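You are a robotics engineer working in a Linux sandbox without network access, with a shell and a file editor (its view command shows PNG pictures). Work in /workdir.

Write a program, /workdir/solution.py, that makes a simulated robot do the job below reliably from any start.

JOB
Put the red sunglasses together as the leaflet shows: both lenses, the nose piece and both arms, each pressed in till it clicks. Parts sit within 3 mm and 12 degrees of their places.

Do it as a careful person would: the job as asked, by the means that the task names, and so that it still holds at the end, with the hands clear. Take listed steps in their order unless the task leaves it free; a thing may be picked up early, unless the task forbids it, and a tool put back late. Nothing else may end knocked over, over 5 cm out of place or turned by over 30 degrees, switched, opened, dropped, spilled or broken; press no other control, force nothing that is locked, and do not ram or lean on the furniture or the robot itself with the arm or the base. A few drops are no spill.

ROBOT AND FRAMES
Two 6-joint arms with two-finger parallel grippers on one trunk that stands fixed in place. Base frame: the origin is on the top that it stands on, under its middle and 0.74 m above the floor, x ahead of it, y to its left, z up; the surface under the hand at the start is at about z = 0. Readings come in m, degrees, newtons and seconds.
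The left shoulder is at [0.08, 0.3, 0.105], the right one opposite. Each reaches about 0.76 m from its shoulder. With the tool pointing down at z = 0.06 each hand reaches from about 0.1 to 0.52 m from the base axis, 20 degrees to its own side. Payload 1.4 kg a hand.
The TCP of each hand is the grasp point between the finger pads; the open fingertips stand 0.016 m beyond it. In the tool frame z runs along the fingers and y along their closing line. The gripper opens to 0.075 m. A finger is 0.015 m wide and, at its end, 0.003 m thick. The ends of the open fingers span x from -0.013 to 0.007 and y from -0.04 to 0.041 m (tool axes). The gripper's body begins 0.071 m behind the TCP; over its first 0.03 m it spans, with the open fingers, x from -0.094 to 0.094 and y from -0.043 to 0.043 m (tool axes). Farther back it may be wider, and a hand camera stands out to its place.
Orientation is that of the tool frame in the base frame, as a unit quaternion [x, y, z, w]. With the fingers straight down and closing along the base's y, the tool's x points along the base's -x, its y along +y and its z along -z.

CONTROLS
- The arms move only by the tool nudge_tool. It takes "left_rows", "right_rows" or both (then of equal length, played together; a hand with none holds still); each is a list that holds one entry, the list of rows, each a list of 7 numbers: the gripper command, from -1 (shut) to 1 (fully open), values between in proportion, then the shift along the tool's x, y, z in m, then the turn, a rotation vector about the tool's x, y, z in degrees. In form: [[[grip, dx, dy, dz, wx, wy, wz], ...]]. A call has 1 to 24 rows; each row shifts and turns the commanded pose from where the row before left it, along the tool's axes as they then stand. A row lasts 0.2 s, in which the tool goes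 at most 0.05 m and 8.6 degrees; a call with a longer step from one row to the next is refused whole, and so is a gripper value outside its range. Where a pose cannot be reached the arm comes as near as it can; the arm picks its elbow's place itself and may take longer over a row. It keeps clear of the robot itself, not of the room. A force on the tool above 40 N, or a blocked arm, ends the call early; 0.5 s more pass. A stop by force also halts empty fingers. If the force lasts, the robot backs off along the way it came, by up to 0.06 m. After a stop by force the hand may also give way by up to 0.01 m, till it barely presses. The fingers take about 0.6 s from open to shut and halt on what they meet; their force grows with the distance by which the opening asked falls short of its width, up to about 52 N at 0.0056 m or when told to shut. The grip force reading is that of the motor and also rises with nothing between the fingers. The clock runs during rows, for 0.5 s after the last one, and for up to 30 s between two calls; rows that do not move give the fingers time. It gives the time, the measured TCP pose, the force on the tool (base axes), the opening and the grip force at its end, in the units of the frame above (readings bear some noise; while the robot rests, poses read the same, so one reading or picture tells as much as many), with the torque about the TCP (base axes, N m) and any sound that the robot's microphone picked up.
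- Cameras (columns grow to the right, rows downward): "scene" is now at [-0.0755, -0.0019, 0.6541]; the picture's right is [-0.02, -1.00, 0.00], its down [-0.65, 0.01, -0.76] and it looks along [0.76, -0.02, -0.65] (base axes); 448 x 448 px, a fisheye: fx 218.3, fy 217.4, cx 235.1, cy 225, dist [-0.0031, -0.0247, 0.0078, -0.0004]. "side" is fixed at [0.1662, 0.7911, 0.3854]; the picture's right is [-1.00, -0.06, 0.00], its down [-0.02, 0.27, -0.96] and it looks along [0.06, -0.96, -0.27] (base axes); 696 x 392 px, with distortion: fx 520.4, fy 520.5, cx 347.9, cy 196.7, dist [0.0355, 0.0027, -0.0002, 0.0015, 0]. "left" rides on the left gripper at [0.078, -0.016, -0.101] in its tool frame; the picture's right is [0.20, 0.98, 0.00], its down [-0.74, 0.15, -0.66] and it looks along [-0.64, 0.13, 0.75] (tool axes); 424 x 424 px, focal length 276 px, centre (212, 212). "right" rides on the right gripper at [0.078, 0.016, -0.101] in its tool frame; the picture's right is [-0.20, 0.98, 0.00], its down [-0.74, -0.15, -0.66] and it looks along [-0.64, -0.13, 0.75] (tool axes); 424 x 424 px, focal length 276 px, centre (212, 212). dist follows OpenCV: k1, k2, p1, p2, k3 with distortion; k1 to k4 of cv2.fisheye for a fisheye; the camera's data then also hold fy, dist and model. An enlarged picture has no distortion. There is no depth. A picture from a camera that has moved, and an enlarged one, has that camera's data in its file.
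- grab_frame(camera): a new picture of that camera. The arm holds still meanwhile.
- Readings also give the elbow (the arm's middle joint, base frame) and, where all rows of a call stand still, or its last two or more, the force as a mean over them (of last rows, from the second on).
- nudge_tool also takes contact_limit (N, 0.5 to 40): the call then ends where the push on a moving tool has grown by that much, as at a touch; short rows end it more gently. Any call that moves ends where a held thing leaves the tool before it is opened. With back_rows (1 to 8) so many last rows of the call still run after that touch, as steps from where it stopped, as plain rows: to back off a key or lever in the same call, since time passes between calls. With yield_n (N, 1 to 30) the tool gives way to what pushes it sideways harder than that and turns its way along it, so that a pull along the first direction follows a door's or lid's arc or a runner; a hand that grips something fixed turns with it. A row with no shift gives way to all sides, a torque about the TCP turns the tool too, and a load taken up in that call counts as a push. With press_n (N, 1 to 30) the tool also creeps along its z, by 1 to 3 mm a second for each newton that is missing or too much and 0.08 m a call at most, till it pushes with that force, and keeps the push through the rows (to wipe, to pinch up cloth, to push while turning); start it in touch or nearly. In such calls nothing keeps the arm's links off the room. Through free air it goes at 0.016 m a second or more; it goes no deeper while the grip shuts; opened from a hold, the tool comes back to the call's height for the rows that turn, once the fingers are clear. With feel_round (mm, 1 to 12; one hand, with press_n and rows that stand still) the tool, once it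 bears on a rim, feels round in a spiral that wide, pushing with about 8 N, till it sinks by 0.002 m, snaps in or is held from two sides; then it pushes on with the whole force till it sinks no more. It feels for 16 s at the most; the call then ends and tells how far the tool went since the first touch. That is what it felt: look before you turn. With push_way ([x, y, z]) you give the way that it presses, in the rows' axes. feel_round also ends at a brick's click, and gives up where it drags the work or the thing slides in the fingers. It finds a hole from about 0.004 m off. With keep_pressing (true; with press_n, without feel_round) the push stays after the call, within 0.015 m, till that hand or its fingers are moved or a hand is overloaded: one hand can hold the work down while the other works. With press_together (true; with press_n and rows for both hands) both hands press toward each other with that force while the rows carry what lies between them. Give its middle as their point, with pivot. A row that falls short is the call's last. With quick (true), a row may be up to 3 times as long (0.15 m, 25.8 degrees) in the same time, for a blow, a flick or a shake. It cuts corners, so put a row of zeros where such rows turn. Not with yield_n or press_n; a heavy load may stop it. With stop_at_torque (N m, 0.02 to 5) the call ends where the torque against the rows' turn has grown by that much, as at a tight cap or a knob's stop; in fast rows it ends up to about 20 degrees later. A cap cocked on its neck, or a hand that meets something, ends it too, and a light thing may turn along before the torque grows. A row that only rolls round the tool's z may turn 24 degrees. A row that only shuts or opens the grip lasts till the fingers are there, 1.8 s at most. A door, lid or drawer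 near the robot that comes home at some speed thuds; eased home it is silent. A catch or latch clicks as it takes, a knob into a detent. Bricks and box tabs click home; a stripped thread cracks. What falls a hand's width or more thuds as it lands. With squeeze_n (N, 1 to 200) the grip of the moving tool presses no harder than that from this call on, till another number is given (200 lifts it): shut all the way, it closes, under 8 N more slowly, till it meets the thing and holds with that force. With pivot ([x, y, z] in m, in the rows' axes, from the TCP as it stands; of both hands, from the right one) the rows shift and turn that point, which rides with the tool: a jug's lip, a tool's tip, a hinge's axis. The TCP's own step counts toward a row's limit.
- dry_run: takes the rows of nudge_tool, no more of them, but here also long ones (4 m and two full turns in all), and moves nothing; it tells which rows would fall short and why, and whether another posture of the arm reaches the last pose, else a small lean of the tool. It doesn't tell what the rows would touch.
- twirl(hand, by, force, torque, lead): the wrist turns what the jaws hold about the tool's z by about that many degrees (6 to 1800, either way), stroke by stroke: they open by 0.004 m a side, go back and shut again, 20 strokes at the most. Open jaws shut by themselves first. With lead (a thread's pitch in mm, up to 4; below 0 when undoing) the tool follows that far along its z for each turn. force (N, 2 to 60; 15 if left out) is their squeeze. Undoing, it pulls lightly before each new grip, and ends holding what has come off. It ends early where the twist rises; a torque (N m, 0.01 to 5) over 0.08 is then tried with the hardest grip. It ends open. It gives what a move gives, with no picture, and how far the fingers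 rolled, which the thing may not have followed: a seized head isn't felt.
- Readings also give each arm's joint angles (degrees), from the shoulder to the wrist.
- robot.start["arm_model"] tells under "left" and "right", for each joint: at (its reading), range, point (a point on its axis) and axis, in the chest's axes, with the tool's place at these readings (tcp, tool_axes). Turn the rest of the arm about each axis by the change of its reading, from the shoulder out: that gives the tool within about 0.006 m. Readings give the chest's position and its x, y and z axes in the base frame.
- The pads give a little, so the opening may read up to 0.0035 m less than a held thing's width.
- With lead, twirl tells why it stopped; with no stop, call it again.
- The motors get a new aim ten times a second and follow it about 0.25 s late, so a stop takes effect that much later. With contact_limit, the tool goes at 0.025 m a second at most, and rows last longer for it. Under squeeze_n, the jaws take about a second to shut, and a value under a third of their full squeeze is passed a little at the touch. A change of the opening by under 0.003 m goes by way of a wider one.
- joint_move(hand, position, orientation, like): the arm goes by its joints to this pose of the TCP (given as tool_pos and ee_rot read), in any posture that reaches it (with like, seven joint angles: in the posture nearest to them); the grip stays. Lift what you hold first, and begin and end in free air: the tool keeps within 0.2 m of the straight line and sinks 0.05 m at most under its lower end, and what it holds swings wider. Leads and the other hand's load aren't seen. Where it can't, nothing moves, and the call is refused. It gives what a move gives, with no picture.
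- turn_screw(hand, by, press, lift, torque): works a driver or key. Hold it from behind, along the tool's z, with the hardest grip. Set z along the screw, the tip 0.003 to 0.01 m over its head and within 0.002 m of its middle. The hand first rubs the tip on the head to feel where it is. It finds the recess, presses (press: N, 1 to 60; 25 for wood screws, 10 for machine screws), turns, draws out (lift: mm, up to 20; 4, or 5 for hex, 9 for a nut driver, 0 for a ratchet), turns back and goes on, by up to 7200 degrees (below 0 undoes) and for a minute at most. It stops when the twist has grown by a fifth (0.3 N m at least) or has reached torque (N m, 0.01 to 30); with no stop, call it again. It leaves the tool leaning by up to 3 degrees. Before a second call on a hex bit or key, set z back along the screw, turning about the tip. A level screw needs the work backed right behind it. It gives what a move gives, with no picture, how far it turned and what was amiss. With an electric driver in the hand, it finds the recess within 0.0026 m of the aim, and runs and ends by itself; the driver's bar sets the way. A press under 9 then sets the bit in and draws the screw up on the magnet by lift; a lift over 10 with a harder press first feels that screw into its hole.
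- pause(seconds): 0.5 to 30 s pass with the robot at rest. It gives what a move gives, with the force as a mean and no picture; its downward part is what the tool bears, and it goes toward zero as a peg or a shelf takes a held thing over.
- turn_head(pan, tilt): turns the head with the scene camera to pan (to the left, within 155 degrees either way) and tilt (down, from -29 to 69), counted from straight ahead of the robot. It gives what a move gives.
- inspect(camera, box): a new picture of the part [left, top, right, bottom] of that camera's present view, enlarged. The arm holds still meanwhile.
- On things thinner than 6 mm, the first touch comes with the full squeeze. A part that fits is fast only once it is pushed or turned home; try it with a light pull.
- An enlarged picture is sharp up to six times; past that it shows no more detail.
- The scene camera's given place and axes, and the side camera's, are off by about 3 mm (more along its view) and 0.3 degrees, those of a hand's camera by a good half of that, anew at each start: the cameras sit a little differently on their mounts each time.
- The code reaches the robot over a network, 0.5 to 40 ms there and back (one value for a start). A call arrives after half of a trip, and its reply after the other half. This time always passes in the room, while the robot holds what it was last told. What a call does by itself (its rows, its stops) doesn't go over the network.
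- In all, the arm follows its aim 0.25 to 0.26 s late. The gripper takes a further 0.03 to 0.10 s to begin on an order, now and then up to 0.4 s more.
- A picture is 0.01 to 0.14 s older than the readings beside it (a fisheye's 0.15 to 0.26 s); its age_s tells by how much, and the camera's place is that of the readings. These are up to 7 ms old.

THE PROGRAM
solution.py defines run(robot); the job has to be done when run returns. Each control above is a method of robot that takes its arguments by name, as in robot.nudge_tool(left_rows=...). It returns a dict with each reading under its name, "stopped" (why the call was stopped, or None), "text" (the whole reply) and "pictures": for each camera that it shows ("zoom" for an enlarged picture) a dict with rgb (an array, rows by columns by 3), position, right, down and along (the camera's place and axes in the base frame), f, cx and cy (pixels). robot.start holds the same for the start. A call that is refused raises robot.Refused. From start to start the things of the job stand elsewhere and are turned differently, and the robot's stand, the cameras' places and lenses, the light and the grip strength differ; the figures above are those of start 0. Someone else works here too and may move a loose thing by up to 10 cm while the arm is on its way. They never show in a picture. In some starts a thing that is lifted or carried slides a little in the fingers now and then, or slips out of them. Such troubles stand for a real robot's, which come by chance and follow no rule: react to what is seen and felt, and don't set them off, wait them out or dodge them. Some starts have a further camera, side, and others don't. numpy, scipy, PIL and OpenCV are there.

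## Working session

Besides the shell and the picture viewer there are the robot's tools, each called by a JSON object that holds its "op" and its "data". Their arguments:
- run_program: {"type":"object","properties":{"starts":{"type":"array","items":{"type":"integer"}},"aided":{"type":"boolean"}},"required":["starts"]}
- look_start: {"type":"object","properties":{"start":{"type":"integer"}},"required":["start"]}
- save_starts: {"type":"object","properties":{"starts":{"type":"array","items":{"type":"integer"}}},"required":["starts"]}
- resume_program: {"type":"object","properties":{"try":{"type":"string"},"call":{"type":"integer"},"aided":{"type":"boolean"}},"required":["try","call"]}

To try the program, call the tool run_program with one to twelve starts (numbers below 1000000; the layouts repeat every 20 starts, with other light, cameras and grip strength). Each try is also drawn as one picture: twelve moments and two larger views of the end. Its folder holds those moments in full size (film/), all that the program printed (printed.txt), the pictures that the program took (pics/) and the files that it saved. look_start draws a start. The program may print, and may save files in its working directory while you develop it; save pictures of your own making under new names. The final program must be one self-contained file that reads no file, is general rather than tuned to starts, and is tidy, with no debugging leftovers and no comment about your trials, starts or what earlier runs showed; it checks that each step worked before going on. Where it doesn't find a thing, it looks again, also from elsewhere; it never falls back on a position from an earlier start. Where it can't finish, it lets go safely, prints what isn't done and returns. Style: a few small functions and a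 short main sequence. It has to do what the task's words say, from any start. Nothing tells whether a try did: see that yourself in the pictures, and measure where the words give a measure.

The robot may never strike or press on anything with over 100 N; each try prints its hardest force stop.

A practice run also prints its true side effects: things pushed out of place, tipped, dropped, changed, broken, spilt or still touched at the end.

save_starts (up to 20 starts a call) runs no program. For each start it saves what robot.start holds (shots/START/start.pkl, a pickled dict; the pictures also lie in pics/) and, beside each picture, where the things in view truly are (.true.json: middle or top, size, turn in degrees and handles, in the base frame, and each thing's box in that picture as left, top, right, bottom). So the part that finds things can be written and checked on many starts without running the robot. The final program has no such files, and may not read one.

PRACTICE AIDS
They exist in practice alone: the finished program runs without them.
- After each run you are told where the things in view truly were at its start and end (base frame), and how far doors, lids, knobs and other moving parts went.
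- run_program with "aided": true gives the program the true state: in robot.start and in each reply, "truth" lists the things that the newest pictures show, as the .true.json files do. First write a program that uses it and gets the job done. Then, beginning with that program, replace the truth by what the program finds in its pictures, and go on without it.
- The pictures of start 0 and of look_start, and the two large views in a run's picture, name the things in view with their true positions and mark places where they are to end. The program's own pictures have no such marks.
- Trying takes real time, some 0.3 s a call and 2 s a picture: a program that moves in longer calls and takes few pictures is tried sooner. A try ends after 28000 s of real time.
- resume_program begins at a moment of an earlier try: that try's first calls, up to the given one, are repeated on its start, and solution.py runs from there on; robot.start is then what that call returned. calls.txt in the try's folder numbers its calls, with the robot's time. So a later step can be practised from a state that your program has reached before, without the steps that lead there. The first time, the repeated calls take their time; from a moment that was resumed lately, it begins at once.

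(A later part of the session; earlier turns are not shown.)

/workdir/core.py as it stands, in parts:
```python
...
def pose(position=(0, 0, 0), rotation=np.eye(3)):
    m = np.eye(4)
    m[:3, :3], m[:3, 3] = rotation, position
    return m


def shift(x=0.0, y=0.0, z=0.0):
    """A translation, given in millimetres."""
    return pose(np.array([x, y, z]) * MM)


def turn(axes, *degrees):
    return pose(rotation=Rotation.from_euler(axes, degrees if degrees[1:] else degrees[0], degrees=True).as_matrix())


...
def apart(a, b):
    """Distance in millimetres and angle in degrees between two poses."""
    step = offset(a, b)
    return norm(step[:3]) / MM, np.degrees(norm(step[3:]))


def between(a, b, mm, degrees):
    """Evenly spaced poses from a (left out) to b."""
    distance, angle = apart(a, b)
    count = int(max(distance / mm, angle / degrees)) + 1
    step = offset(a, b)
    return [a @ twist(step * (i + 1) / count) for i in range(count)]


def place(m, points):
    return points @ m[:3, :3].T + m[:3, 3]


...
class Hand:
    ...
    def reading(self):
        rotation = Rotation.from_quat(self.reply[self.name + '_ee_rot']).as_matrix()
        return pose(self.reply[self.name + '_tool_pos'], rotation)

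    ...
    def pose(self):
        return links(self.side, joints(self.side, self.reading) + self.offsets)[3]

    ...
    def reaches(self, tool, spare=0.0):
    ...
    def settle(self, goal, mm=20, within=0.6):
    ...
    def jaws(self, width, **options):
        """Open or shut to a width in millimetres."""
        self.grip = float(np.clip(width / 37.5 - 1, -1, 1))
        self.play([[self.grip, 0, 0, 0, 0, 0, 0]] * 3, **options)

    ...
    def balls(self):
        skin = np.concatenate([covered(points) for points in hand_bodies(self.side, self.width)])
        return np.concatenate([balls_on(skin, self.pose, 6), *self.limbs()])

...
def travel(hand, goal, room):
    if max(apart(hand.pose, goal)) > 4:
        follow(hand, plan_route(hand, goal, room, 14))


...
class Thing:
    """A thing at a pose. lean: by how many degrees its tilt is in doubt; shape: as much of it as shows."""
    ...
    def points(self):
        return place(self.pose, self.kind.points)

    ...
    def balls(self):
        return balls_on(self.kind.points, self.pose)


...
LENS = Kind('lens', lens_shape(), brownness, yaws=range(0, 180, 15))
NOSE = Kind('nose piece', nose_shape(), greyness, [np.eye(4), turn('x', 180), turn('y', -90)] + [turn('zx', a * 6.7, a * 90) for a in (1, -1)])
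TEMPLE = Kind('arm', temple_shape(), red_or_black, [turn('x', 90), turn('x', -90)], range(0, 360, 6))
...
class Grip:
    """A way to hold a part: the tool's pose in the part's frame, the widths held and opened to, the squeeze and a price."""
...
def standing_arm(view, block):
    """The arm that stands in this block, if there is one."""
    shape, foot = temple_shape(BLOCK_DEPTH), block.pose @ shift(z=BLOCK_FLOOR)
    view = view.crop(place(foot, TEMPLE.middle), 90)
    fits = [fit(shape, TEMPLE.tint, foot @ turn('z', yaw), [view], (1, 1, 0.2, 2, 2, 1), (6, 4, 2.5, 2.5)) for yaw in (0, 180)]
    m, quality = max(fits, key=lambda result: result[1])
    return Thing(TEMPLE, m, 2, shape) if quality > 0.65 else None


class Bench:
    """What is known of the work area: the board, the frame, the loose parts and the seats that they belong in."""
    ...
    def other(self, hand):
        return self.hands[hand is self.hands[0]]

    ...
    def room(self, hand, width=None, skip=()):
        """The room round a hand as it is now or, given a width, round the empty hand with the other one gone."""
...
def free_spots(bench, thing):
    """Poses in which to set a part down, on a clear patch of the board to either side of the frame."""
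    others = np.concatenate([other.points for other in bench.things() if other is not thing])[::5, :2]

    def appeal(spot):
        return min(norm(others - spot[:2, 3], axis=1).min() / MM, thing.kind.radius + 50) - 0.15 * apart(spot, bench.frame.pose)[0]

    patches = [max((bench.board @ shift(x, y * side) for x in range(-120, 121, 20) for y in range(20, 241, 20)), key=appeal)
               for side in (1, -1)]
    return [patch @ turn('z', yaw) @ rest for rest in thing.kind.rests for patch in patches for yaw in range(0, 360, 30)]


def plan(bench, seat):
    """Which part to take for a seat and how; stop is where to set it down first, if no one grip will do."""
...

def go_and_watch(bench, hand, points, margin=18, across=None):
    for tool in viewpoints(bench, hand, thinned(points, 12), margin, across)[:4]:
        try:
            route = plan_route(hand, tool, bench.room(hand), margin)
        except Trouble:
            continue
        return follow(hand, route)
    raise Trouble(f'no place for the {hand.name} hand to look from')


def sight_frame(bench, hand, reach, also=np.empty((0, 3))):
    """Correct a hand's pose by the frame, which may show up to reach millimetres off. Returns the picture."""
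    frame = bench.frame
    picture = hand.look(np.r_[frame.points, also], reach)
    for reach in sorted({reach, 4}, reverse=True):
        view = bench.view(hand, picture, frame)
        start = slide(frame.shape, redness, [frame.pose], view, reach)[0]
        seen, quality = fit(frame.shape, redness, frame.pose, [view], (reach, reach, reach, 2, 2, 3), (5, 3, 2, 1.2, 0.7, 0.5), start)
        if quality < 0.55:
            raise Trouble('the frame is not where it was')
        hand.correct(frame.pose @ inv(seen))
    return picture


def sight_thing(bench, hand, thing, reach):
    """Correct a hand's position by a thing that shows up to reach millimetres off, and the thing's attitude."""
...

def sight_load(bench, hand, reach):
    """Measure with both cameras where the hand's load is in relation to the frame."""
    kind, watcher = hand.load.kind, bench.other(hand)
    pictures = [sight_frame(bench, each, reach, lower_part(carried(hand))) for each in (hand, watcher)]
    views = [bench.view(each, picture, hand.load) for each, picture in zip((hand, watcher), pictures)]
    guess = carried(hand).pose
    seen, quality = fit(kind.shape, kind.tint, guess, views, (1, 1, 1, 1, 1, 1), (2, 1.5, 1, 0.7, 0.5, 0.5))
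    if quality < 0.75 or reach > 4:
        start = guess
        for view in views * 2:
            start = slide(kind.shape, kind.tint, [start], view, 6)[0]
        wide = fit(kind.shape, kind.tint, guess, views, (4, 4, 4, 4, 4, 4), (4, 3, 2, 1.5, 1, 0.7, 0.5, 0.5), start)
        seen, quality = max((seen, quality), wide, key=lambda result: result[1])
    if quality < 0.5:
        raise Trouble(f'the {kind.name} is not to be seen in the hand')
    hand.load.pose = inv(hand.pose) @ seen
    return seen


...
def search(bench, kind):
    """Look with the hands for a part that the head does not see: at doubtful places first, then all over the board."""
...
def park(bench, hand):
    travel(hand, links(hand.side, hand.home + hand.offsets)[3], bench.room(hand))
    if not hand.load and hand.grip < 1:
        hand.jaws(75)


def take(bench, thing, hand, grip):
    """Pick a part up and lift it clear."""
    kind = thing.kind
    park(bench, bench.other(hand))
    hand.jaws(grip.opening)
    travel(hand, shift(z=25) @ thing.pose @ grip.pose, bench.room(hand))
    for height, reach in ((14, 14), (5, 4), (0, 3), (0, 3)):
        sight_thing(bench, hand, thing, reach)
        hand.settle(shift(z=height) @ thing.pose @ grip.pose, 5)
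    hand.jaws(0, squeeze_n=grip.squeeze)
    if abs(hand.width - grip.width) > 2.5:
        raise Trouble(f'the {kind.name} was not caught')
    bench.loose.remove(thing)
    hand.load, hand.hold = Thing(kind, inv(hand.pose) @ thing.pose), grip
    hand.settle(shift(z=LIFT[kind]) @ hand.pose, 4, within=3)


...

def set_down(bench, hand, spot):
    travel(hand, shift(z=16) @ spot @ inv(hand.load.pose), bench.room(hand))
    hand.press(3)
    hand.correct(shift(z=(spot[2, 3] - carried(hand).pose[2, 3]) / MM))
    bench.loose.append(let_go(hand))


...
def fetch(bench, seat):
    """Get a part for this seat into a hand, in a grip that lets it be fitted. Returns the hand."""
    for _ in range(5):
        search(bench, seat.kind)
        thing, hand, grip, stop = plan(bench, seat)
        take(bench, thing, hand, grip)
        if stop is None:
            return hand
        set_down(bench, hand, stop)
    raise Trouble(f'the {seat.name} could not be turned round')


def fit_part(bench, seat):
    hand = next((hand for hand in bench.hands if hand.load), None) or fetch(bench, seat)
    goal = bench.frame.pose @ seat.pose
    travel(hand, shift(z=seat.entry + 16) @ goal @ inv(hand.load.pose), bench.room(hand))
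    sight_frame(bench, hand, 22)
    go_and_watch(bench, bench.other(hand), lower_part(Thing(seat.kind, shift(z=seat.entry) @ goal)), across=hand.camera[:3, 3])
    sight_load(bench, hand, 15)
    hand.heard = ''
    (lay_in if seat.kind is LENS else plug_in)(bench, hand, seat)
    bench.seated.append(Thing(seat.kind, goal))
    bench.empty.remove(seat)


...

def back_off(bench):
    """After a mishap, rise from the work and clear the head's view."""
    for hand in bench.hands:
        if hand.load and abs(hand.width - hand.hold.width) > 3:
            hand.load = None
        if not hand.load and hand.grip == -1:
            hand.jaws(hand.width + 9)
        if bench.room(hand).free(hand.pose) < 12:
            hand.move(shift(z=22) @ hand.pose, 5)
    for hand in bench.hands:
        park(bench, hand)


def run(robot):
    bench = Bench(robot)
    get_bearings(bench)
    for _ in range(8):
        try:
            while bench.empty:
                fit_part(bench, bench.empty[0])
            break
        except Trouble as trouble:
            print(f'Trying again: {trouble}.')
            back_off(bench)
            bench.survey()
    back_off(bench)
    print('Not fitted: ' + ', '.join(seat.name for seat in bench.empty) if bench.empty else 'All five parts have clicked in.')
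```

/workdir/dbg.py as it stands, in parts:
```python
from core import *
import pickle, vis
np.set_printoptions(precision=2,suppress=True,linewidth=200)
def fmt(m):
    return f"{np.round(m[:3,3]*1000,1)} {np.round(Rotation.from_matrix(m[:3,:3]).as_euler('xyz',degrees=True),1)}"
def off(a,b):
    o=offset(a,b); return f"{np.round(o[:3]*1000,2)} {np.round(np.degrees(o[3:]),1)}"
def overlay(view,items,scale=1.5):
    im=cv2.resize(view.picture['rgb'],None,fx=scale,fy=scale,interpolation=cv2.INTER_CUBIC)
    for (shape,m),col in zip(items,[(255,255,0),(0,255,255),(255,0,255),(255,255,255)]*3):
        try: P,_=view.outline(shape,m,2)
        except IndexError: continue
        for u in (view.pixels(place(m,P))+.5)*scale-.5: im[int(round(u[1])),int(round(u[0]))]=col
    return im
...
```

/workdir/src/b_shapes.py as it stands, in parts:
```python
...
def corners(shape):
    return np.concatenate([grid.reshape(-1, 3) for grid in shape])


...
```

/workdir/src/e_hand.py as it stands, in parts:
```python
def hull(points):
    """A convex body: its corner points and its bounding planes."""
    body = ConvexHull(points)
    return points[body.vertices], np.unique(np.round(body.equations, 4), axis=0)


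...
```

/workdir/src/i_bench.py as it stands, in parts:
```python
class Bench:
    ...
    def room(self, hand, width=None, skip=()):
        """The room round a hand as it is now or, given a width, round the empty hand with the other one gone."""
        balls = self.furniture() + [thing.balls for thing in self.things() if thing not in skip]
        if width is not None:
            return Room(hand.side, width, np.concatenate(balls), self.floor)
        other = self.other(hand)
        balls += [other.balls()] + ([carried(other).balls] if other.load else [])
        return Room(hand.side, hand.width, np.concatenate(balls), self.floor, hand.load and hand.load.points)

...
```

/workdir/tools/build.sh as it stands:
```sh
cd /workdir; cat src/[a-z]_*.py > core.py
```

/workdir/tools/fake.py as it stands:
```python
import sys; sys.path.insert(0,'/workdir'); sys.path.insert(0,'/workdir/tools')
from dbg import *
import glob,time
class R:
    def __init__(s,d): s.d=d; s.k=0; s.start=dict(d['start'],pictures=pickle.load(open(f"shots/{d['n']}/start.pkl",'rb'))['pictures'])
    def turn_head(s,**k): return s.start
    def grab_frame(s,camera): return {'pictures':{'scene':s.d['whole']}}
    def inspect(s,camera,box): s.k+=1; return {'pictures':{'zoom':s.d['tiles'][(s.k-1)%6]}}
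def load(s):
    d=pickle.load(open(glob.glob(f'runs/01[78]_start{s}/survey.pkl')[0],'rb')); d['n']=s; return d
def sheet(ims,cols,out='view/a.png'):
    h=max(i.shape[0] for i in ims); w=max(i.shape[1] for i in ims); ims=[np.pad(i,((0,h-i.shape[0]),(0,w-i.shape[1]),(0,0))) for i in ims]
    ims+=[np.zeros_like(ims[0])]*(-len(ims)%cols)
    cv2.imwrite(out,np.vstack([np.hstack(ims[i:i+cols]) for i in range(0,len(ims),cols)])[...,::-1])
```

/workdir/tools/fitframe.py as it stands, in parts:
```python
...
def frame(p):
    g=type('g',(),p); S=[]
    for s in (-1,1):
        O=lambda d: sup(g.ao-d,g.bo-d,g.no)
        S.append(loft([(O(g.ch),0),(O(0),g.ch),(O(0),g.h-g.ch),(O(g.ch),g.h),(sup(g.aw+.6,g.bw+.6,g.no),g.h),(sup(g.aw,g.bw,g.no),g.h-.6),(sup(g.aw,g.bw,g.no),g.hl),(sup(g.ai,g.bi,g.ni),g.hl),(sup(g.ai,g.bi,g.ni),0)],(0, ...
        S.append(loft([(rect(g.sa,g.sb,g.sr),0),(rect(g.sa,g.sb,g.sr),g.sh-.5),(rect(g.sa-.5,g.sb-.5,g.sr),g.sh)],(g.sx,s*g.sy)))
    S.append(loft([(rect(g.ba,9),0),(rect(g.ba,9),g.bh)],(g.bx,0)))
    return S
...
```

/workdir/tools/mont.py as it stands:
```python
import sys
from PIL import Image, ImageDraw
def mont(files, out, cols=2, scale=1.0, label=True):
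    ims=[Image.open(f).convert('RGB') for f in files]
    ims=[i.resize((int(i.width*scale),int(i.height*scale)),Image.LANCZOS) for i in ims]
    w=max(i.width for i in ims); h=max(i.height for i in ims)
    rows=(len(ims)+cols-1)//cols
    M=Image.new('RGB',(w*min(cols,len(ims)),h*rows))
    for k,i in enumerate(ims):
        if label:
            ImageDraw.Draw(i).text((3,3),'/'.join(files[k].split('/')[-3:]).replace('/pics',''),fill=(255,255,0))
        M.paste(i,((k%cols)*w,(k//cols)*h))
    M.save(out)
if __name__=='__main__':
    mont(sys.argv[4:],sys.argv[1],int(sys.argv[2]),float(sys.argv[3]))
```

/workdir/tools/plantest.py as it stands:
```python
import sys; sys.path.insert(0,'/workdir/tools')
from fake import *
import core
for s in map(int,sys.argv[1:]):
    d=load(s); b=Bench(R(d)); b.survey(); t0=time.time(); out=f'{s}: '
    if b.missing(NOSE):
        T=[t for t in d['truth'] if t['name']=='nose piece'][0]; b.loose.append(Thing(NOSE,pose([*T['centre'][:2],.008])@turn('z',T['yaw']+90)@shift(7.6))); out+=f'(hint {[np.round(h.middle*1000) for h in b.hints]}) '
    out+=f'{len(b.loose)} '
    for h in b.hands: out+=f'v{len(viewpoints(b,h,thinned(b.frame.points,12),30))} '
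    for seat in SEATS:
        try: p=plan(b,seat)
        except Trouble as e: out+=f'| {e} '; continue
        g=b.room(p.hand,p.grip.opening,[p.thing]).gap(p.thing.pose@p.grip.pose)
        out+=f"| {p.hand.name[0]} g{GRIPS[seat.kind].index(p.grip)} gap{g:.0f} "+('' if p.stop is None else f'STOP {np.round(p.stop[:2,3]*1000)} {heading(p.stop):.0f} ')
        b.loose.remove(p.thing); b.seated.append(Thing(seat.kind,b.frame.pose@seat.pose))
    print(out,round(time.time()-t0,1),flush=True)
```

```bash
cd /workdir; cat > tools/ed.py <<'E'
def edit(p,*pairs):
    p='/workdir/src/'+p; s=open(p).read()
    for a,b in pairs:
        assert s.count(a)==1,(p,s.count(a),a); s=s.replace(a,b)
    open(p,'w').write(s)
E
python - <<'E'
import sys; sys.path.insert(0,'/workdir/tools')
from ed import edit
s=open('/workdir/src/g_things.py').read()
s=s[:s.index('GRIPS = ')]+'''def nose_grips():
    """Across the head or from end to end; low or high, upright or tilted, with the jaws wide or narrow."""
    return [Grip(shift(x, 0, height) @ turn('z', yaw + half_turn), width, width + play, 30, price + (19 - play) / 3 + height / 2, tilt)
            for x, yaw, width, price in ((0, 0, 12.8, 0), (-7.5, 90, 26, 3))
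            for half_turn, height, play, tilt in itertools.product((0, 180), (4, 8), (19, 10), (0, 15, -15, 28, -28))]


GRIPS = {LENS: [Grip(shift(z=0.3) @ turn('z', yaw), 38.2, 54, 20) for yaw in (90, -90)],
         NOSE: nose_grips(),
         TEMPLE: [Grip(shift(-3, 0, 69) @ turn('z', yaw), 4.6, 60, 40, yaw / 20, tilt) for yaw in (0, 180) for tilt in (0, -10, -20)]}
'''
open('/workdir/src/g_things.py','w').write(s)
edit('h_survey.py',("quality > 0.65","quality > 0.45"))
edit('j_plan.py',("for rest in thing.kind.rests for patch","for rest in rests for patch"),
("    return [patch @ turn","    rests = thing.kind.rests[:1 if thing.pose[2, 2] > 0.8 else None]\n    return [patch @ turn"))
edit('k_work.py',('''    """Pick a part up and lift it clear."""
    kind = thing.kind
    park(bench, bench.other(hand))
    hand.jaws(grip.opening)
    travel(hand, shift(z=25) @ thing.pose @ grip.pose, bench.room(hand))
    for height, reach in ((14, 14), (5, 4), (0, 3), (0, 3)):
        sight_thing(bench, hand, thing, reach)
        hand.settle(shift(z=height) @ thing.pose @ grip.pose, 5)
''','''    """Pick up the part under the hand and lift it clear."""
    kind = thing.kind
    for height in (12, 3, 0):
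        hand.settle(shift(z=height) @ thing.pose @ grip.pose, 5)
        sight_thing(bench, hand, thing, 4)
    hand.settle(thing.pose @ grip.pose, 5)
'''),
('''def take(bench''','''def hover(bench, thing, hand, grip):
    """Bring the hand over a part. Returns whether it lies as was thought."""
    expected = thing.pose
    park(bench, bench.other(hand))
    hand.jaws(grip.opening)
    travel(hand, shift(z=25) @ thing.pose @ grip.pose, bench.room(hand))
    sight_thing(bench, hand, thing, 14)
    return apart(expected, thing.pose)[1] < 6


def take(bench'''),
('''    for _ in range(5):
        search(bench, seat.kind)
        thing, hand, grip, stop = plan(bench, seat)
        take(bench, thing, hand, grip)
        if stop is None:
            return hand
        set_down(bench, hand, stop)
''','''    for _ in range(8):
        search(bench, seat.kind)
        thing, hand, grip, stop = plan(bench, seat)
        if hover(bench, thing, hand, grip):
            take(bench, thing, hand, grip)
            if stop is None:
                return hand
            set_down(bench, hand, stop)
'''))
E
sh tools/build.sh; sed -i "s/g{GRIPS\[seat.kind\].index(p.grip)} gap/g{GRIPS[seat.kind].index(p.grip)} p{p.grip.price:.0f} gap/" tools/plantest.py
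(python tools/plantest.py 0 1 2 3 4 5 6 7 8 9 > view/p1.txt 2>&1 &  python tools/plantest.py 10 11 12 13 14 15 16 17 18 19 > view/p2.txt 2>&1; wait); cat view/p1.txt view/p2.txt | sed 's/| l g1 p0 gap11 | r g0 p0 gap1. //'
cat > dev.py <<'E'
"""Development wrapper: runs core with tracing."""
import sys,time,traceback
sys.path.insert(0,'/workdir')
import core
from dbg import *
S=dict(n=0,robot=None,calls=0,t=0)
_fit=core.fit
def fit(shape,tint,guess,views,doubt,*a,**k):
    m,q=_fit(shape,tint,guess,views,doubt,*a,**k); who=sys._getframe(1)
    name=who.f_code.co_name
    if name.startswith(('sight','check')):
        S['n']+=1; h=who.f_locals.get('hand'); tag=f"{S['n']:03d}_{name[6:]}"
        if name!='sight_frame' or q<.75 or doubt[0]>4: print(f"   {tag} {h.name[0]} q{q:.2f}",off(guess,m))
        if name!='sight_frame' or q<.75 or doubt[0]>4:
            ims=[]
            for v in views:
                im=overlay(v,[(shape,m)],1); im[v.hidden]=im[v.hidden]*.75+[0,0,50]; ims.append(im)
            cv2.imwrite(tag+'.jpg',np.hstack(ims)[...,::-1])
    return m,q
core.fit=fit
def trace(name,after=None):
    f=getattr(core,name)
    def g(*a,**k):
        h=next((x for x in a if isinstance(x,Hand)),None)
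        if not after: print(f"[{S['calls']} t{S['t']:.0f}] {name}",h.name if h else '',*[x.name for x in a if isinstance(x,Seat)])
        r=f(*a,**k)
        if after: print(f"[{S['calls']} t{S['t']:.0f}] {name}",after(r,h,a))
        return r
    setattr(core,name,g)
for n in ('fit_part','set_down','back_off','hover'): trace(n)
trace('plan',lambda p,h,a:f"{p.hand.name} grip {GRIPS[p.thing.kind].index(p.grip)} at {fmt(p.thing.pose)} stop {p.stop is not None and fmt(p.stop)}")
trace('take',lambda r,h,a:f"w {h.width:.1f} held {off(inv(h.hold.pose),h.load.pose)}")
trace('go_and_watch',lambda r,h,a:f"{h.name} {fmt(h.pose)}")
trace('clicks',lambda r,h,a:f"{a[1]} {r} {h.heard} F {h.reply[h.name+'_ft_force']} {fmt(h.pose)}")
def seen(r,h,a):
    b=a[0]; return 'err '+off(b.frame.pose@b.empty[0].pose,r)
trace('sight_load',seen)
_survey=Bench.survey
def survey(b):
    S['bench']=b; _survey(b); print(f"[{S['calls']}] survey",'; '.join(f"{t.kind.name} {fmt(t.pose)}" for t in [b.frame]+b.loose),'hints',[(t.kind.name,np.round(t.middle*1000)) for t in b.hints])
Bench.survey=survey
class Spy:
    def __init__(s,r): s.r=r; s.start=r.start; s.Refused=r.Refused
    def __getattr__(s,n):
        f=getattr(s.r,n)
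        def g(**k):
            r=f(**k); S['calls']+=1; S['t']=r.get('t',S['t'])
            extra=[l for l in r['text'].split('\n') if l.startswith('heard')]
            if r.get('stopped') or extra: print(f"[{S['calls']}] !!",n,r.get('stopped'),extra,r.get('left_ft_force'),r.get('right_ft_force'))
            return r
        return g
def run(robot):
    t=time.process_time()
    try: core.run(Spy(robot))
    except Exception: print(traceback.format_exc()[-900:])
    print('calls',S['calls'],'t',S['t'],'cpu',round(time.process_time()-t))
def quiet(robot):
    import contextlib,io
    with open('log.txt','w',buffering=1) as f, contextlib.redirect_stdout(f): run(robot)
    L=open('log.txt').read().split('\n')
    print('\n'.join([l[:110] for l in L if l.startswith(('Trying','Not fit','All five','calls')) or 'Error' in l or 'Trouble:' in l][-7:]))
E
cat > solution.py <<'E'
import sys; sys.path.insert(0,'/workdir')
from dev import quiet as run
E
sed -i 's/import pickle, vis/import pickle/' dbg.py
```

```text
0: 5 v24 v31 | r g41 p10 gap15 | l g0 p0 gap42 | r g0 p0 gap42  3.0
1: 5 v37 v42 | r g20 p2 gap22 STOP [385. -53.] -60 | l g0 p0 gap42 | r g0 p0 gap42  29.4
2: 5 v24 v30 | r g1 p7 gap11 | l g0 p0 gap42 | r g0 p0 gap41  2.6
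3: 5 v43 v31 | l g6 p10 gap7 | l g0 p0 gap42 | r g1 p3 gap39  4.0
4: 5 v42 v30 | r g2 p7 gap31 | l g0 p0 gap42 | r g1 p3 gap39  4.3
5: 5 v37 v36 | l g0 p2 gap40 | l g0 p0 gap42 | r g0 p0 gap42  5.6
6: 5 v35 v38 | l g0 p2 gap13 | l g0 p0 gap42 | r g0 p0 gap41  4.6
7: 5 v40 v37 | r g0 p2 gap28 | l g0 p0 gap42 | r g1 p3 gap39  4.0
8: 5 v27 v24 | l g0 p2 gap31 | l g0 p0 gap42 | r g1 p3 gap39  3.6
9: (hint [array([337., 192.,  18.]), array([ 63., 381.,  10.])]) 5 v27 v29 | l g6 p10 gap6 | l g0 p0 gap42 | r g0 p0 gap42  3.4
10: 5 v40 v38 | r g40 p5 gap9 | l g0 p0 gap42 | r g1 p3 gap39  3.8
11: 5 v34 v40 | l g10 p4 gap47 | l g0 p0 gap42 | r g0 p0 gap41  4.1
12: 5 v30 v41 | r g0 p2 gap27 | l g1 p3 gap39 | r g1 p3 gap39  4.0
13: 5 v37 v39 | l g0 p2 gap45 | l g0 p0 gap42 | r g0 p0 gap41  4.6
14: 5 v33 v40 | l g10 p4 gap12 | l g0 p0 gap42 | r g0 p0 gap41  4.8
15: 5 v41 v37 | l g0 p2 gap11 | l g0 p0 gap42 | r g1 p3 gap40  4.4
16: 5 v26 v24 | l g13 p13 gap8 STOP [312.  -7.] -150 | l g0 p0 gap42 | r g0 p0 gap42  28.3
17: 5 v30 v38 | r g4 p11 gap7 | l g1 p3 gap39 | r g0 p0 gap41  3.1
18: 5 v34 v40 | l g23 p11 gap5 | l g0 p0 gap42 | r g0 p0 gap42  4.3
19: 5 v32 v39 | l g0 p2 gap37 | l g0 p0 gap42 | r g0 p0 gap41  3.9
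```

{"op": "run_program", "data": {"starts": [5,15]}}

```text
start 5: the program ran to its end; ended at 42 s after 39 calls; force stops 0; side effects: shades lens0 is still touched; picture: runs/019_start5/film.png
truly, at the start (base frame, m): dark lens middle [0.244, 0.17, 0.024], turned -90.0 degrees; sunglasses arm middle [0.347, 0.162, 0.08], turned -90.0 degrees; dark lens middle [0.244, -0.13, 0.024], turned -90.0 degrees; sunglasses arm middle [0.347, -0.118, 0.08], turned -90.0 degrees; nose piece middle [0.414, 0.052, 0.015], turned 126.0 degrees; leaflet middle [0.627, 0.129, 0.133], turned -92.0 degrees; green work board middle [0.334, 0.02, 0.019], turned -90.0 degrees; sunglasses frame middle [0.274, 0.02, 0.016], turned -90.0 degrees
truly, at the end (base frame, m): dark lens middle [0.243, 0.17, 0.068], turned -90.0 degrees; sunglasses arm middle [0.347, 0.162, 0.08], turned -90.0 degrees; dark lens middle [0.244, -0.13, 0.024], turned -90.0 degrees; sunglasses arm middle [0.347, -0.118, 0.08], turned -90.0 degrees; nose piece middle [0.414, 0.052, 0.015], turned 126.0 degrees; sunglasses frame middle [0.274, 0.02, 0.016], turned -90.0 degrees; green work board middle [0.334, 0.02, 0.019], turned -90.0 degrees; leaflet middle [0.627, 0.129, 0.133], turned -92.0 degrees
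Trying again: no clear way for the left hand.
core.Trouble: no clear way for the left hand
calls 39 t 41.7 cpu 14

start 15: the program ran to its end; ended at 66 s after 54 calls; force stops 0; side effects: shades lens0 is still touched; picture: runs/019_start15/film.png
truly, at the start (base frame, m): dark lens middle [0.244, 0.17, 0.024], turned -90.0 degrees; sunglasses arm middle [0.347, 0.162, 0.08], turned -90.0 degrees; dark lens middle [0.244, -0.13, 0.024], turned -90.0 degrees; sunglasses arm middle [0.347, -0.118, 0.08], turned -90.0 degrees; nose piece middle [0.329, -0.011, 0.015], turned -35.0 degrees; green work board middle [0.334, 0.02, 0.019], turned -90.0 degrees; sunglasses frame middle [0.274, 0.02, 0.016], turned -90.0 degrees; leaflet middle [0.626, 0.05, 0.133], turned -92.0 degrees
truly, at the end (base frame, m): dark lens middle [0.4, 0.3, 0.132], turned -1.0 degrees; sunglasses arm middle [0.347, 0.162, 0.08], turned -90.0 degrees; dark lens middle [0.244, -0.13, 0.024], turned -90.0 degrees; sunglasses arm middle [0.347, -0.118, 0.08], turned -90.0 degrees; nose piece middle [0.329, -0.011, 0.015], turned -35.0 degrees; green work board middle [0.334, 0.02, 0.019], turned -90.0 degrees; sunglasses frame middle [0.274, 0.02, 0.016], turned -90.0 degrees; leaflet middle [0.626, 0.05, 0.133], turned -92.0 degrees
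Trying again: no clear way for the left hand.
Trying again: no clear way for the left hand.
core.Trouble: no clear way for the left hand
calls 54 t 66.1 cpu 20
```

```bash
cd /workdir; cat runs/019_start5/log.txt runs/019_start15/log.txt | cut -c1-400
```

```text
[8] survey frame [268.3  23.    8. ] [-0.   0.3  0. ]; arm [347.4 162.2  12. ] [-0.6 -0.6  1.3]; arm [ 347.6 -116.2   12. ] [-1.3 -0.6 -1.9]; lens [239.1 172.2  18.8] [-0.1  0.1 -0.6]; lens [ 239.5 -126.3   18.8] [0.1 0.1 2.9]; nose piece [400.7  51.4   8. ] [   0.    -0.  -147.7] hints []
[12 t13] go_and_watch left [291.2  48.2  83.1] [179.6  -9.9  30.1]
   001_frame l q0.94 [  3.77 -17.34   8.47] [-3.  -1.6 -0.5]
[15 t17] go_and_watch right [ 293.5 -206.3  131.2] [180.   24.8 -75.4]
   003_frame r q0.92 [-3.33  1.2   7.14] [1.8 1.4 1.2]
[16 t17] fit_part  left lens
[16 t17] plan left grip 1 at [239.1 172.2  18.8] [-0.1  0.1 -0.6] stop False
[16 t17] hover left
   005_thing l q0.98 [-2.6   1.36  1.49] [0.5 0.2 0.3]
   006_thing l q0.98 [-0.23 -0.49  0.14] [ 0.1  0.2 -0. ]
   007_thing l q0.96 [-0.36 -0.17 -0.17] [-0.1  0.3  0.1]
   008_thing l q0.97 [ 0.12 -0.08  0.01] [-0.   0.1  0.1]
[38 t39] take w 38.2 held [-0.19  0.43 -0.19] [-0.1 -0.   0.1]
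Trying again: no clear way for the left hand.
[38 t39] back_off 
on occurred:

Traceback (most recent call last):
  File "/workdir/dev.py", line 54, in run
    try: core.run(Spy(robot))
         ~~~~~~~~^^^^^^^^^^^^
  File "/workdir/core.py", line 1211, in run
    back_off(bench)
    ~~~~~~~~^^^^^^^
  File "/workdir/dev.py", line 26, in g
    r=f(*a,**k)
  File "/workdir/core.py", line 1198, in back_off
    park(bench, hand)
    ~~~~^^^^^^^^^^^^^
  File "/workdir/core.py", line 1053, in park
    travel(hand, links(hand.side, hand.home + hand.offsets)[3], bench.room(hand))
    ~~~~~~^^^^^^^^^^^^^^^^^^^^^^^^^^^^^^^^^^^^^^^^^^^^^^^^^^^^^^^^^^^^^^^^^^^^^^^
  File "/workdir/core.py", line 621, in travel
    follow(hand, plan_route(hand, goal, room, 14))
                 ~~~~~~~~~~^^^^^^^^^^^^^^^^^^^^^^
  File "/workdir/core.py", line 611, in plan_route
    raise Trouble(f'no clear way for the {hand.name} hand')
core.Trouble: no clear way for the left hand

calls 39 t 41.7 cpu 14
[8] survey frame [275.1  23.1   8. ] [ 0.  -0.1 -0.3]; arm [ 354.8 -118.8   12. ] [-1.2 -0.2 -0.8]; arm [356.7 164.1  12. ] [-0.8 -0.2 -0.2]; lens [246.7 174.8  18.8] [ 0.   0.  -1.8]; lens [ 245.  -128.4   18.8] [0.  0.  0.4]; nose piece [334.1  -2.4   8. ] [ 0.  -0.  55.7] hints []
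[12 t13] go_and_watch left [302.1  51.3  81.6] [179.7 -10.4  29.9]
   001_frame l q0.95 [ -6.45 -11.3    2.03] [-2.6 -0.3  1. ]
[15 t18] go_and_watch right [ 306.2 -209.3  127.3] [180.   24.6 -75.2]
   003_frame r q0.91 [4.66 3.91 5.79] [ 1.3 -1.6 -0.7]
[16 t18] fit_part  left lens
[16 t18] plan left grip 1 at [246.7 174.8  18.8] [ 0.   0.  -1.8] stop False
[16 t18] hover left
   005_thing l q1.00 [-2.97 -2.9   4.14] [-0.7  0.4  1.7]
   006_thing l q0.98 [ 0.8   0.17 -0.65] [ 0.4  0.3 -0.2]
   007_thing l q0.99 [ 0.06 -0.34 -0.84] [-0.   0.3 -0.1]
   008_thing l q0.96 [-0.33 -0.01  0.96] [0.  0.2 0.2]
[36 t38] take w 38.2 held [ 0.51 -0.21 -1.04] [0.1 0.1 0. ]
Trying again: no clear way for the left hand.
[36 t38] back_off 
[52] survey frame [275.1  23.1   8. ] [ 0.  -0.1 -0.3]; arm [ 354.8 -118.8   12. ] [-1.3 -0.2 -0.8]; arm [356.7 164.1  12. ] [-0.8 -0.3 -0.2]; lens [ 245.1 -128.3   18.8] [0.  0.  0.2]; nose piece [334.2  -2.3   8. ] [ 0.  -0.  55.7] hints []
[52 t58] fit_part  left lens
Trying again: no clear way for the left hand.
[52 t58] back_off 
on occurred:

Traceback (most recent call last):
  File "/workdir/dev.py", line 54, in run
    try: core.run(Spy(robot))
         ~~~~~~~~^^^^^^^^^^^^
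  File "/workdir/core.py", line 1211, in run
    back_off(bench)
    ~~~~~~~~^^^^^^^
  File "/workdir/dev.py", line 26, in g
    r=f(*a,**k)
  File "/workdir/core.py", line 1198, in back_off
    park(bench, hand)
    ~~~~^^^^^^^^^^^^^
  File "/workdir/core.py", line 1053, in park
    travel(hand, links(hand.side, hand.home + hand.offsets)[3], bench.room(hand))
    ~~~~~~^^^^^^^^^^^^^^^^^^^^^^^^^^^^^^^^^^^^^^^^^^^^^^^^^^^^^^^^^^^^^^^^^^^^^^^
  File "/workdir/core.py", line 621, in travel
    follow(hand, plan_route(hand, goal, room, 14))
                 ~~~~~~~~~~^^^^^^^^^^^^^^^^^^^^^^
  File "/workdir/core.py", line 611, in plan_route
    raise Trouble(f'no clear way for the {hand.name} hand')
core.Trouble: no clear way for the left hand

calls 54 t 66.1 cpu 20
```

```bash
cd /workdir; cat > tools/t.py <<'E'
import sys; sys.path.insert(0,'/workdir/tools')
from fake import *
d=load(5); b=Bench(R(d)); b.survey(); seat=SEATS[0]; t,h,g,_=plan(b,seat)
def put(h,m): h.reply=dict(h.reply,**{h.name+'_tool_pos':m[:3,3],h.name+'_ee_rot':Rotation.from_matrix(m[:3,:3]).as_quat()})
put(h,shift(z=22)@t.pose@g.pose); h.reply['left_width']=.038; b.loose.remove(t); h.load=Thing(LENS,inv(g.pose))
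room=b.room(h); goal=shift(z=20.4)@b.frame.pose@seat.pose@g.pose
print(fmt(h.pose),fmt(goal))
for m in [h.pose]+between(h.pose,goal,9,4): print(fmt(m),round(room.gap(m),1),round(room.height(m),1),h.reaches(m))
E
python tools/t.py
```

```text
[237.8 172.4  57.1] [-179.9    0.1   90.1] [267.6  57.6  46.2] [-179.7    0.    90.1]
[237.8 172.4  57.1] [-179.9    0.1   90.1] 10.1 33.1 True
[240.  164.2  56.3] [-179.9    0.1   90.1] 10.0 32.3 True
[242.1 156.   55.5] [-179.9    0.1   90.1] 10.2 31.5 True
[244.2 147.8  54.8] [-179.9    0.1   90.1] 9.9 30.7 True
[246.3 139.6  54. ] [-179.9    0.1   90.1] 9.1 29.9 True
[248.4 131.4  53.2] [-179.8    0.    90.1] 8.4 29.1 True
[250.6 123.2  52.4] [-179.8    0.    90.1] 8.8 28.3 True
[252.7 115.   51.6] [-179.8    0.    90.1] 9.6 27.6 True
[254.8 106.8  50.8] [-179.8    0.    90.1] 9.7 26.8 True
[256.9  98.6  50.1] [-179.8    0.    90.1] 8.9 26.0 True
[259.1  90.4  49.3] [-179.8    0.    90.1] 8.3 25.2 True
[261.2  82.2  48.5] [-179.8    0.    90.1] 8.5 24.4 True
[263.3  74.   47.7] [-179.7    0.    90.1] 7.8 23.6 True
[265.4  65.8  46.9] [-179.7    0.    90.1] 9.5 22.8 True
[267.6  57.6  46.2] [-179.7    0.    90.1] 8.7 22.0 True
```

```bash
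cd /workdir; cat >> tools/t.py <<'E'
for tool in (h.pose,goal):
    depths = place(inv(tool), room.balls[:, :3]) @ room.planes[:, :3].T + room.planes[:, 3]
    gaps = np.maximum.reduceat(depths, room.firsts, axis=1) - room.balls[:, 3:]
    i,j=np.unravel_index(gaps.argmin(),gaps.shape); print(room.balls[i]*1000,j,place(inv(tool),room.balls[i,:3])*1000, gaps.min(0)*1000)
print(len(room.planes),len(room.balls))
E
python tools/t.py | tail -3
```

```text
[  60.   -299.94    0.     55.  ] 12 [-472.04 -178.3    57.84] [22.3  52.3  18.78 85.2  22.3  31.75 32.49 40.43 40.43 59.69 84.43 77.43  1.96]
[  60.   -299.94    0.     55.  ] 12 [-357.29 -207.73   47.38] [15.35 36.2  43.34 74.2  15.35 36.2  19.94 65.85 64.8  97.01 54.44 47.44 -5.79]
132 5069
```

```bash
cd /workdir; python - <<'E'
import sys; sys.path.insert(0,'/workdir/tools')
from ed import edit
edit('i_bench.py',("hand.load and hand.load.points)","hand.load and place(hand.load.pose, corners(hand.load.shape)))"))
edit('e_hand.py',('''    body = ConvexHull(points)
    return points[body.vertices], np.unique(np.round(body.equations, 4), axis=0)''','''    body, axes = ConvexHull(points), np.r_[np.eye(3), -np.eye(3)]
    box = np.c_[axes, -(points @ axes.T).max(0)]
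    return points[body.vertices], np.unique(np.round(np.r_[body.equations, box], 4), axis=0)'''))
E
sh tools/build.sh; python tools/t.py | tail -6
```

```text
[263.3  74.   47.7] [-179.7    0.    90.1] 7.8 23.6 True
[265.4  65.8  46.9] [-179.7    0.    90.1] 9.9 22.8 True
[267.6  57.6  46.2] [-179.7    0.    90.1] 9.1 22.0 True
[230.29 185.34  17.79   1.  ] 0 [13.01 -7.47 39.3 ] [22.3  52.3  78.69 85.2  22.3  44.71 40.43 40.43 40.43 59.69 84.43 77.43 25.2 ]
[270.16  89.45  22.93   1.  ] 12 [31.85  2.75 23.2 ] [15.35 36.2  67.2  74.2  15.35 36.2  67.2  65.85 64.8  97.01 54.44 47.44  9.1 ]
150 5069
```

{"op": "run_program", "data": {"starts": [5,15]}}

```text
start 5: the program ran to its end; ended at 162 s after 146 calls; force stops 0; side effects: shades nose is still touched; picture: runs/020_start5/film.png
truly, at the start (base frame, m): dark lens middle [0.244, 0.17, 0.024], turned -90.0 degrees; sunglasses arm middle [0.347, 0.162, 0.08], turned -90.0 degrees; dark lens middle [0.244, -0.13, 0.024], turned -90.0 degrees; sunglasses arm middle [0.347, -0.118, 0.08], turned -90.0 degrees; nose piece middle [0.414, 0.052, 0.015], turned 126.0 degrees; leaflet middle [0.627, 0.129, 0.133], turned -92.0 degrees; green work board middle [0.334, 0.02, 0.019], turned -90.0 degrees; sunglasses frame middle [0.274, 0.02, 0.016], turned -90.0 degrees
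truly, at the end (base frame, m): dark lens middle [0.274, 0.054, 0.012], turned -91.0 degrees; sunglasses arm middle [0.347, 0.162, 0.08], turned -90.0 degrees; dark lens middle [0.274, -0.015, 0.012], turned -91.0 degrees; sunglasses arm middle [0.347, -0.118, 0.08], turned -90.0 degrees; nose piece middle [0.275, 0.021, 0.041], turned -91.0 degrees; sunglasses frame middle [0.274, 0.02, 0.016], turned -90.0 degrees; green work board middle [0.334, 0.02, 0.019], turned -90.0 degrees; leaflet middle [0.627, 0.129, 0.133], turned -92.0 degrees
ValueError: negative dimensions are not allowed
calls 146 t 161.9 cpu 16

start 15: the program ran to its end; ended at 151 s after 137 calls; force stops 0; side effects: none; picture: runs/020_start15/film.png
truly, at the start (base frame, m): dark lens middle [0.244, 0.17, 0.024], turned -90.0 degrees; sunglasses arm middle [0.347, 0.162, 0.08], turned -90.0 degrees; dark lens middle [0.244, -0.13, 0.024], turned -90.0 degrees; sunglasses arm middle [0.347, -0.118, 0.08], turned -90.0 degrees; nose piece middle [0.329, -0.011, 0.015], turned -35.0 degrees; green work board middle [0.334, 0.02, 0.019], turned -90.0 degrees; sunglasses frame middle [0.274, 0.02, 0.016], turned -90.0 degrees; leaflet middle [0.626, 0.05, 0.133], turned -92.0 degrees
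truly, at the end (base frame, m): dark lens middle [0.274, 0.054, 0.012], turned -90.0 degrees; sunglasses arm middle [0.347, 0.162, 0.08], turned -90.0 degrees; dark lens middle [0.274, -0.015, 0.012], turned -91.0 degrees; sunglasses arm middle [0.347, -0.118, 0.08], turned -90.0 degrees; nose piece middle [0.329, -0.011, 0.015], turned -35.0 degrees; green work board middle [0.334, 0.02, 0.019], turned -90.0 degrees; sunglasses frame middle [0.274, 0.02, 0.016], turned -90.0 degrees; leaflet middle [0.626, 0.05, 0.133], turned -92.0 degrees
ValueError: negative dimensions are not allowed
calls 137 t 151.0 cpu 16
```

```bash
cd /workdir; cat runs/020_start5/log.txt | cut -c1-200; tail -22 runs/020_start15/log.txt | cut -c1-200
```

```text
[8] survey frame [268.3  23.    8. ] [-0.   0.3  0. ]; arm [347.5 162.2  12. ] [-0.6 -0.6  1.3]; arm [ 347.6 -116.2   12. ] [-1.3 -0.6 -2. ]; lens [ 239.5 -126.3   18.8] [0.1 0.1 2.8]; lens [239.1 172
[13 t14] go_and_watch left [292.   50.   80.2] [-180.   -10.    30.1]
   001_frame l q0.94 [  3.81 -16.98   8.15] [-2.9 -1.5 -0.5]
[16 t18] go_and_watch right [ 295.  -205.9  131.6] [-179.8   24.8  -75.2]
   003_frame r q0.90 [-3.4   0.94  7.64] [1.9 1.4 1.2]
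[17 t18] fit_part  left lens
[17 t18] plan left grip 1 at [239.1 172.2  18.8] [-0.1  0.1 -0.6] stop False
[17 t18] hover left
   005_thing l q0.97 [-2.47  1.27  1.57] [0.4 0.1 0.2]
   006_thing l q0.97 [-0.37 -0.39  0.24] [0.1 0.2 0. ]
   007_thing l q0.98 [-0.49 -0.76 -0.29] [-0.   0.4  0.1]
   008_thing l q0.96 [0.17 0.57 0.24] [0.  0.2 0.2]
[36 t38] take w 38.0 held [-0.54 -0.02 -0.12] [-0.1 -0.3 -0.1]
   009_frame l q0.99 [ 2.59 -0.95 -3.22] [ 0.8  0.  -0.2]
[41 t45] go_and_watch right [ 293.4 -172.4  137.8] [-179.8   24.7  -75.5]
   011_frame l q0.99 [ 0.18 -0.11 -0.15] [-0.1  0.1 -0. ]
   013_frame r q0.92 [-0.79  0.06  0.6 ] [-0.   0.2  0.1]
   015_load l q0.71 [0.37 0.62 0.96] [ 0.2  0.5 -0.2]
   016_load l q0.73 [0.38 0.65 1.04] [ 0.1  1.1 -0.4]
[43 t45] sight_load err [-2.85  2.47 23.95] [-0.5  0.8  0.1]
   019_load l q0.72 [ 0.29 -0.08  0.13] [ 0.  -0.5 -0. ]
   020_load l q0.73 [ 0.58 -0.04  0.22] [ 0.2 -1.4  1.2]
[46 t48] sight_load err [ 1.25 -0.79  8.41] [-0.2 -0.9  1.2]
   023_load l q0.70 [-0.08 -0.19 -0.09] [-0.4  0.4  0.1]
   024_load l q0.71 [-0.1 -0.2 -0.1] [-0.4  0.6  0.2]
[49 t50] sight_load err [1.13 0.26 6.62] [-0.1  0.2  0.4]
   027_load l q0.68 [ 0.12  0.03 -0.2 ] [ 0.1  0.2 -0.2]
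   028_load l q0.77 [ 0.02 -0.02 -0.92] [ 1.9  0.4 -0.3]
[52 t52] sight_load err [-0.52  0.65  4.4 ] [ 1.9  0.5 -0.5]
   031_load l q0.67 [ 0.04 -0.13  0.05] [-1.   0.1  0.1]
   032_load l q0.80 [-0.07 -0.15  0.42] [-1.8 -0.5 -0.8]
[55 t54] sight_load err [ 0.09 -0.13  6.78] [-1.7 -0.3 -0.8]
[65] !! nudge_tool None ['heard: snap'] [0.8, -1.4, 7.9] [0.6, -0.3, 0.8]
[65 t69] clicks 5 True heard: snap F [0.8, -1.4, 7.9] [268.2  58.9  29.1] [-180.    -0.1   90.1]
[68 t72] fit_part  right lens
[68 t72] plan right grip 0 at [ 239.5 -126.3   18.8] [0.1 0.1 2.8] stop False
[68 t72] hover right
   033_thing r q0.97 [ 0.91 -6.21  4.59] [ 0.2 -0.4 -3.4]
   034_thing r q0.92 [-0.64  1.1   0.11] [ 0.3 -0.   0.2]
   035_thing r q0.93 [-0.41  0.78 -0.46] [0.3 0.2 0. ]
   036_thing r q0.98 [ 0.29 -0.81 -0.05] [-0.1  0.2 -0.2]
[86 t91] take w 38.1 held [-0.11 -1.    0.3 ] [-0.1 -0.1 -0.2]
   037_frame r q0.99 [-3.78  2.62  3.15] [ 0.5 -0.3 -0.3]
[90 t97] go_and_watch left [236.2 213.5 139.6] [-179.8   25.    90.9]
   039_frame r q0.96 [-0.24 -0.6   0.21] [ 0.1  0.1 -0. ]
   041_frame l q0.97 [-1.46  0.78 -3.04] [0.  0.1 0.1]
   043_load r q0.71 [ 0.14 -0.37  0.82] [-1.4 -0.3  0.1]
   044_load r q0.70 [ 0.12 -0.39  0.81] [-1.5 -0.3  0.3]
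[92 t97] sight_load err [ 2.67 -1.09 18.61] [-1.9 -0.1  0. ]
   047_load r q0.62 [ 0.11 -0.02  0.43] [ 0.6  0.1 -0.6]
   048_load r q0.67 [-0.12 -0.11  0.92] [ 1.6 -0.4 -0.2]
[95 t99] sight_load err [-0.75 -1.83  8.89] [ 0.8 -0.2 -0.3]
   051_load r q0.61 [-0.05  0.12 -0.06] [0.2 0.6 0.2]
   052_load r q0.63 [-0.07  0.2  -0.12] [0.2 1.5 1.1]
[98 t101] sight_load err [-0.26  0.96  6.54] [0.4 1.7 1.2]
   055_load r q0.66 [ 0.06  0.   -0.12] [-0.   0.1 -0.1]
   056_load r q0.66 [ 0.09 -0.01 -0.14] [-0.1  0.2 -0.1]
[101 t103] sight_load err [-1.01 -0.63  5.47] [-0.   0.4 -0. ]
   059_load r q0.68 [ 0.16  0.13 -0.24] [ 0.2 -0.2  0. ]
   060_load r q0.67 [ 0.2   0.12 -0.25] [ 0.2 -0.3 -0.1]
[104 t106] sight_load err [-0.27  0.14  6.74] [ 0.2 -0.1 -0.1]
[115] !! nudge_tool None ['heard: snap'] [1.4, 0.8, -0.1] [1.7, 3.5, 6.6]
[115 t121] clicks 5 True heard: snap F [1.7, 3.5, 6.6] [267.4 -11.8  28.9] [179.5  -0.3 -89.9]
[118 t125] fit_part  nose piece
[118 t125] plan left grip 0 at [400.7  51.2   8. ] [   0.    -0.  -147.4] stop False
[118 t125] hover left
   061_thing l q0.87 [-5.08  0.47 -1.2 ] [ 0.1 -0.3  3. ]
   062_thing l q0.92 [1.38 0.43 0.42] [-0.4 -0.1 -0.2]
   063_thing l q0.92 [ 0.56  0.47 -0.49] [0.3 0.2 0.2]
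   064_thing l q0.92 [ 0.62 -0.   -0.36] [ 0.1  0.1 -0.1]
[141 t152] take w 12.9 held [0.04 0.45 0.56] [-0.1  0.2 -0.3]
   065_frame l q0.97 [-1.58 -0.67  3.67] [-0.3  2.   0.3]
[145 t162] go_and_watch right [ 157.4 -108.3  117.1] [ 179.9   24.6 -120.1]
~~~~~~~~~^^^^^^^^^^^^^^^^^^^^^^^^^^^^^^^^^^^^^^^^^^^^^^^
  File "/workdir/core.py", line 987, in sight_frame
    view = bench.view(hand, picture, frame)
  File "/workdir/core.py", line 813, in view
    each.mask_in(view, own=each is hand)
    ~~~~~~~~~~~~^^^^^^^^^^^^^^^^^^^^^^^^
  File "/workdir/core.py", line 543, in mask_in
    view.hide(finger_shape(self.width, whole=True), self.pose)
    ~~~~~~~~~^^^^^^^^^^^^^^^^^^^^^^^^^^^^^^^^^^^^^^^^^^^^^^^^^
  File "/workdir/core.py", line 264, in hide
    self.hidden |= cv2.dilate(self.draw(shape, m)[0], np.ones((size, size))) > 0
                                                      ~~~~~~~^^^^^^^^^^^^^^
    a = empty(shape, dtype, order, device=device)
ValueError: negative dimensions are not allowed

calls 146 t 161.9 cpu 16
[127] !! nudge_tool None ['heard: snap'] [1.9, -1.0, -0.5] [1.4, 2.6, 7.3]
[127 t130] clicks 5 True heard: snap F [1.4, 2.6, 7.3] [275.2 -11.   27.9] [-179.9    0.1  -90.2]
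[130 t135] fit_part  nose piece
[130 t135] plan left grip 0 at [334.2  -2.4   8. ] [ 0.  -0.  55.5] stop False
[130 t135] hover left
~~~~~^^^^^^^^^^^^^^^^^^^^^^^^
  File "/workdir/core.py", line 998, in sight_thing
    view = bench.view(hand, hand.look(thing.points, reach + 3), thing)
  File "/workdir/core.py", line 813, in view
    each.mask_in(view, own=each is hand)
    ~~~~~~~~~~~~^^^^^^^^^^^^^^^^^^^^^^^^
  File "/workdir/core.py", line 543, in mask_in
    view.hide(finger_shape(self.width, whole=True), self.pose)
    ~~~~~~~~~^^^^^^^^^^^^^^^^^^^^^^^^^^^^^^^^^^^^^^^^^^^^^^^^^
  File "/workdir/core.py", line 264, in hide
    self.hidden |= cv2.dilate(self.draw(shape, m)[0], np.ones((size, size))) > 0
                                                      ~~~~~~~^^^^^^^^^^^^^^
    a = empty(shape, dtype, order, device=device)
ValueError: negative dimensions are not allowed

calls 137 t 151.0 cpu 16
```

```bash
cd /workdir; python tools/mont.py view/a.png 2 1.2 runs/020_start5/{016,028,048,056}_load.jpg runs/020_start5/{003_frame,061_thing}.jpg
```

```text
(no output)
```

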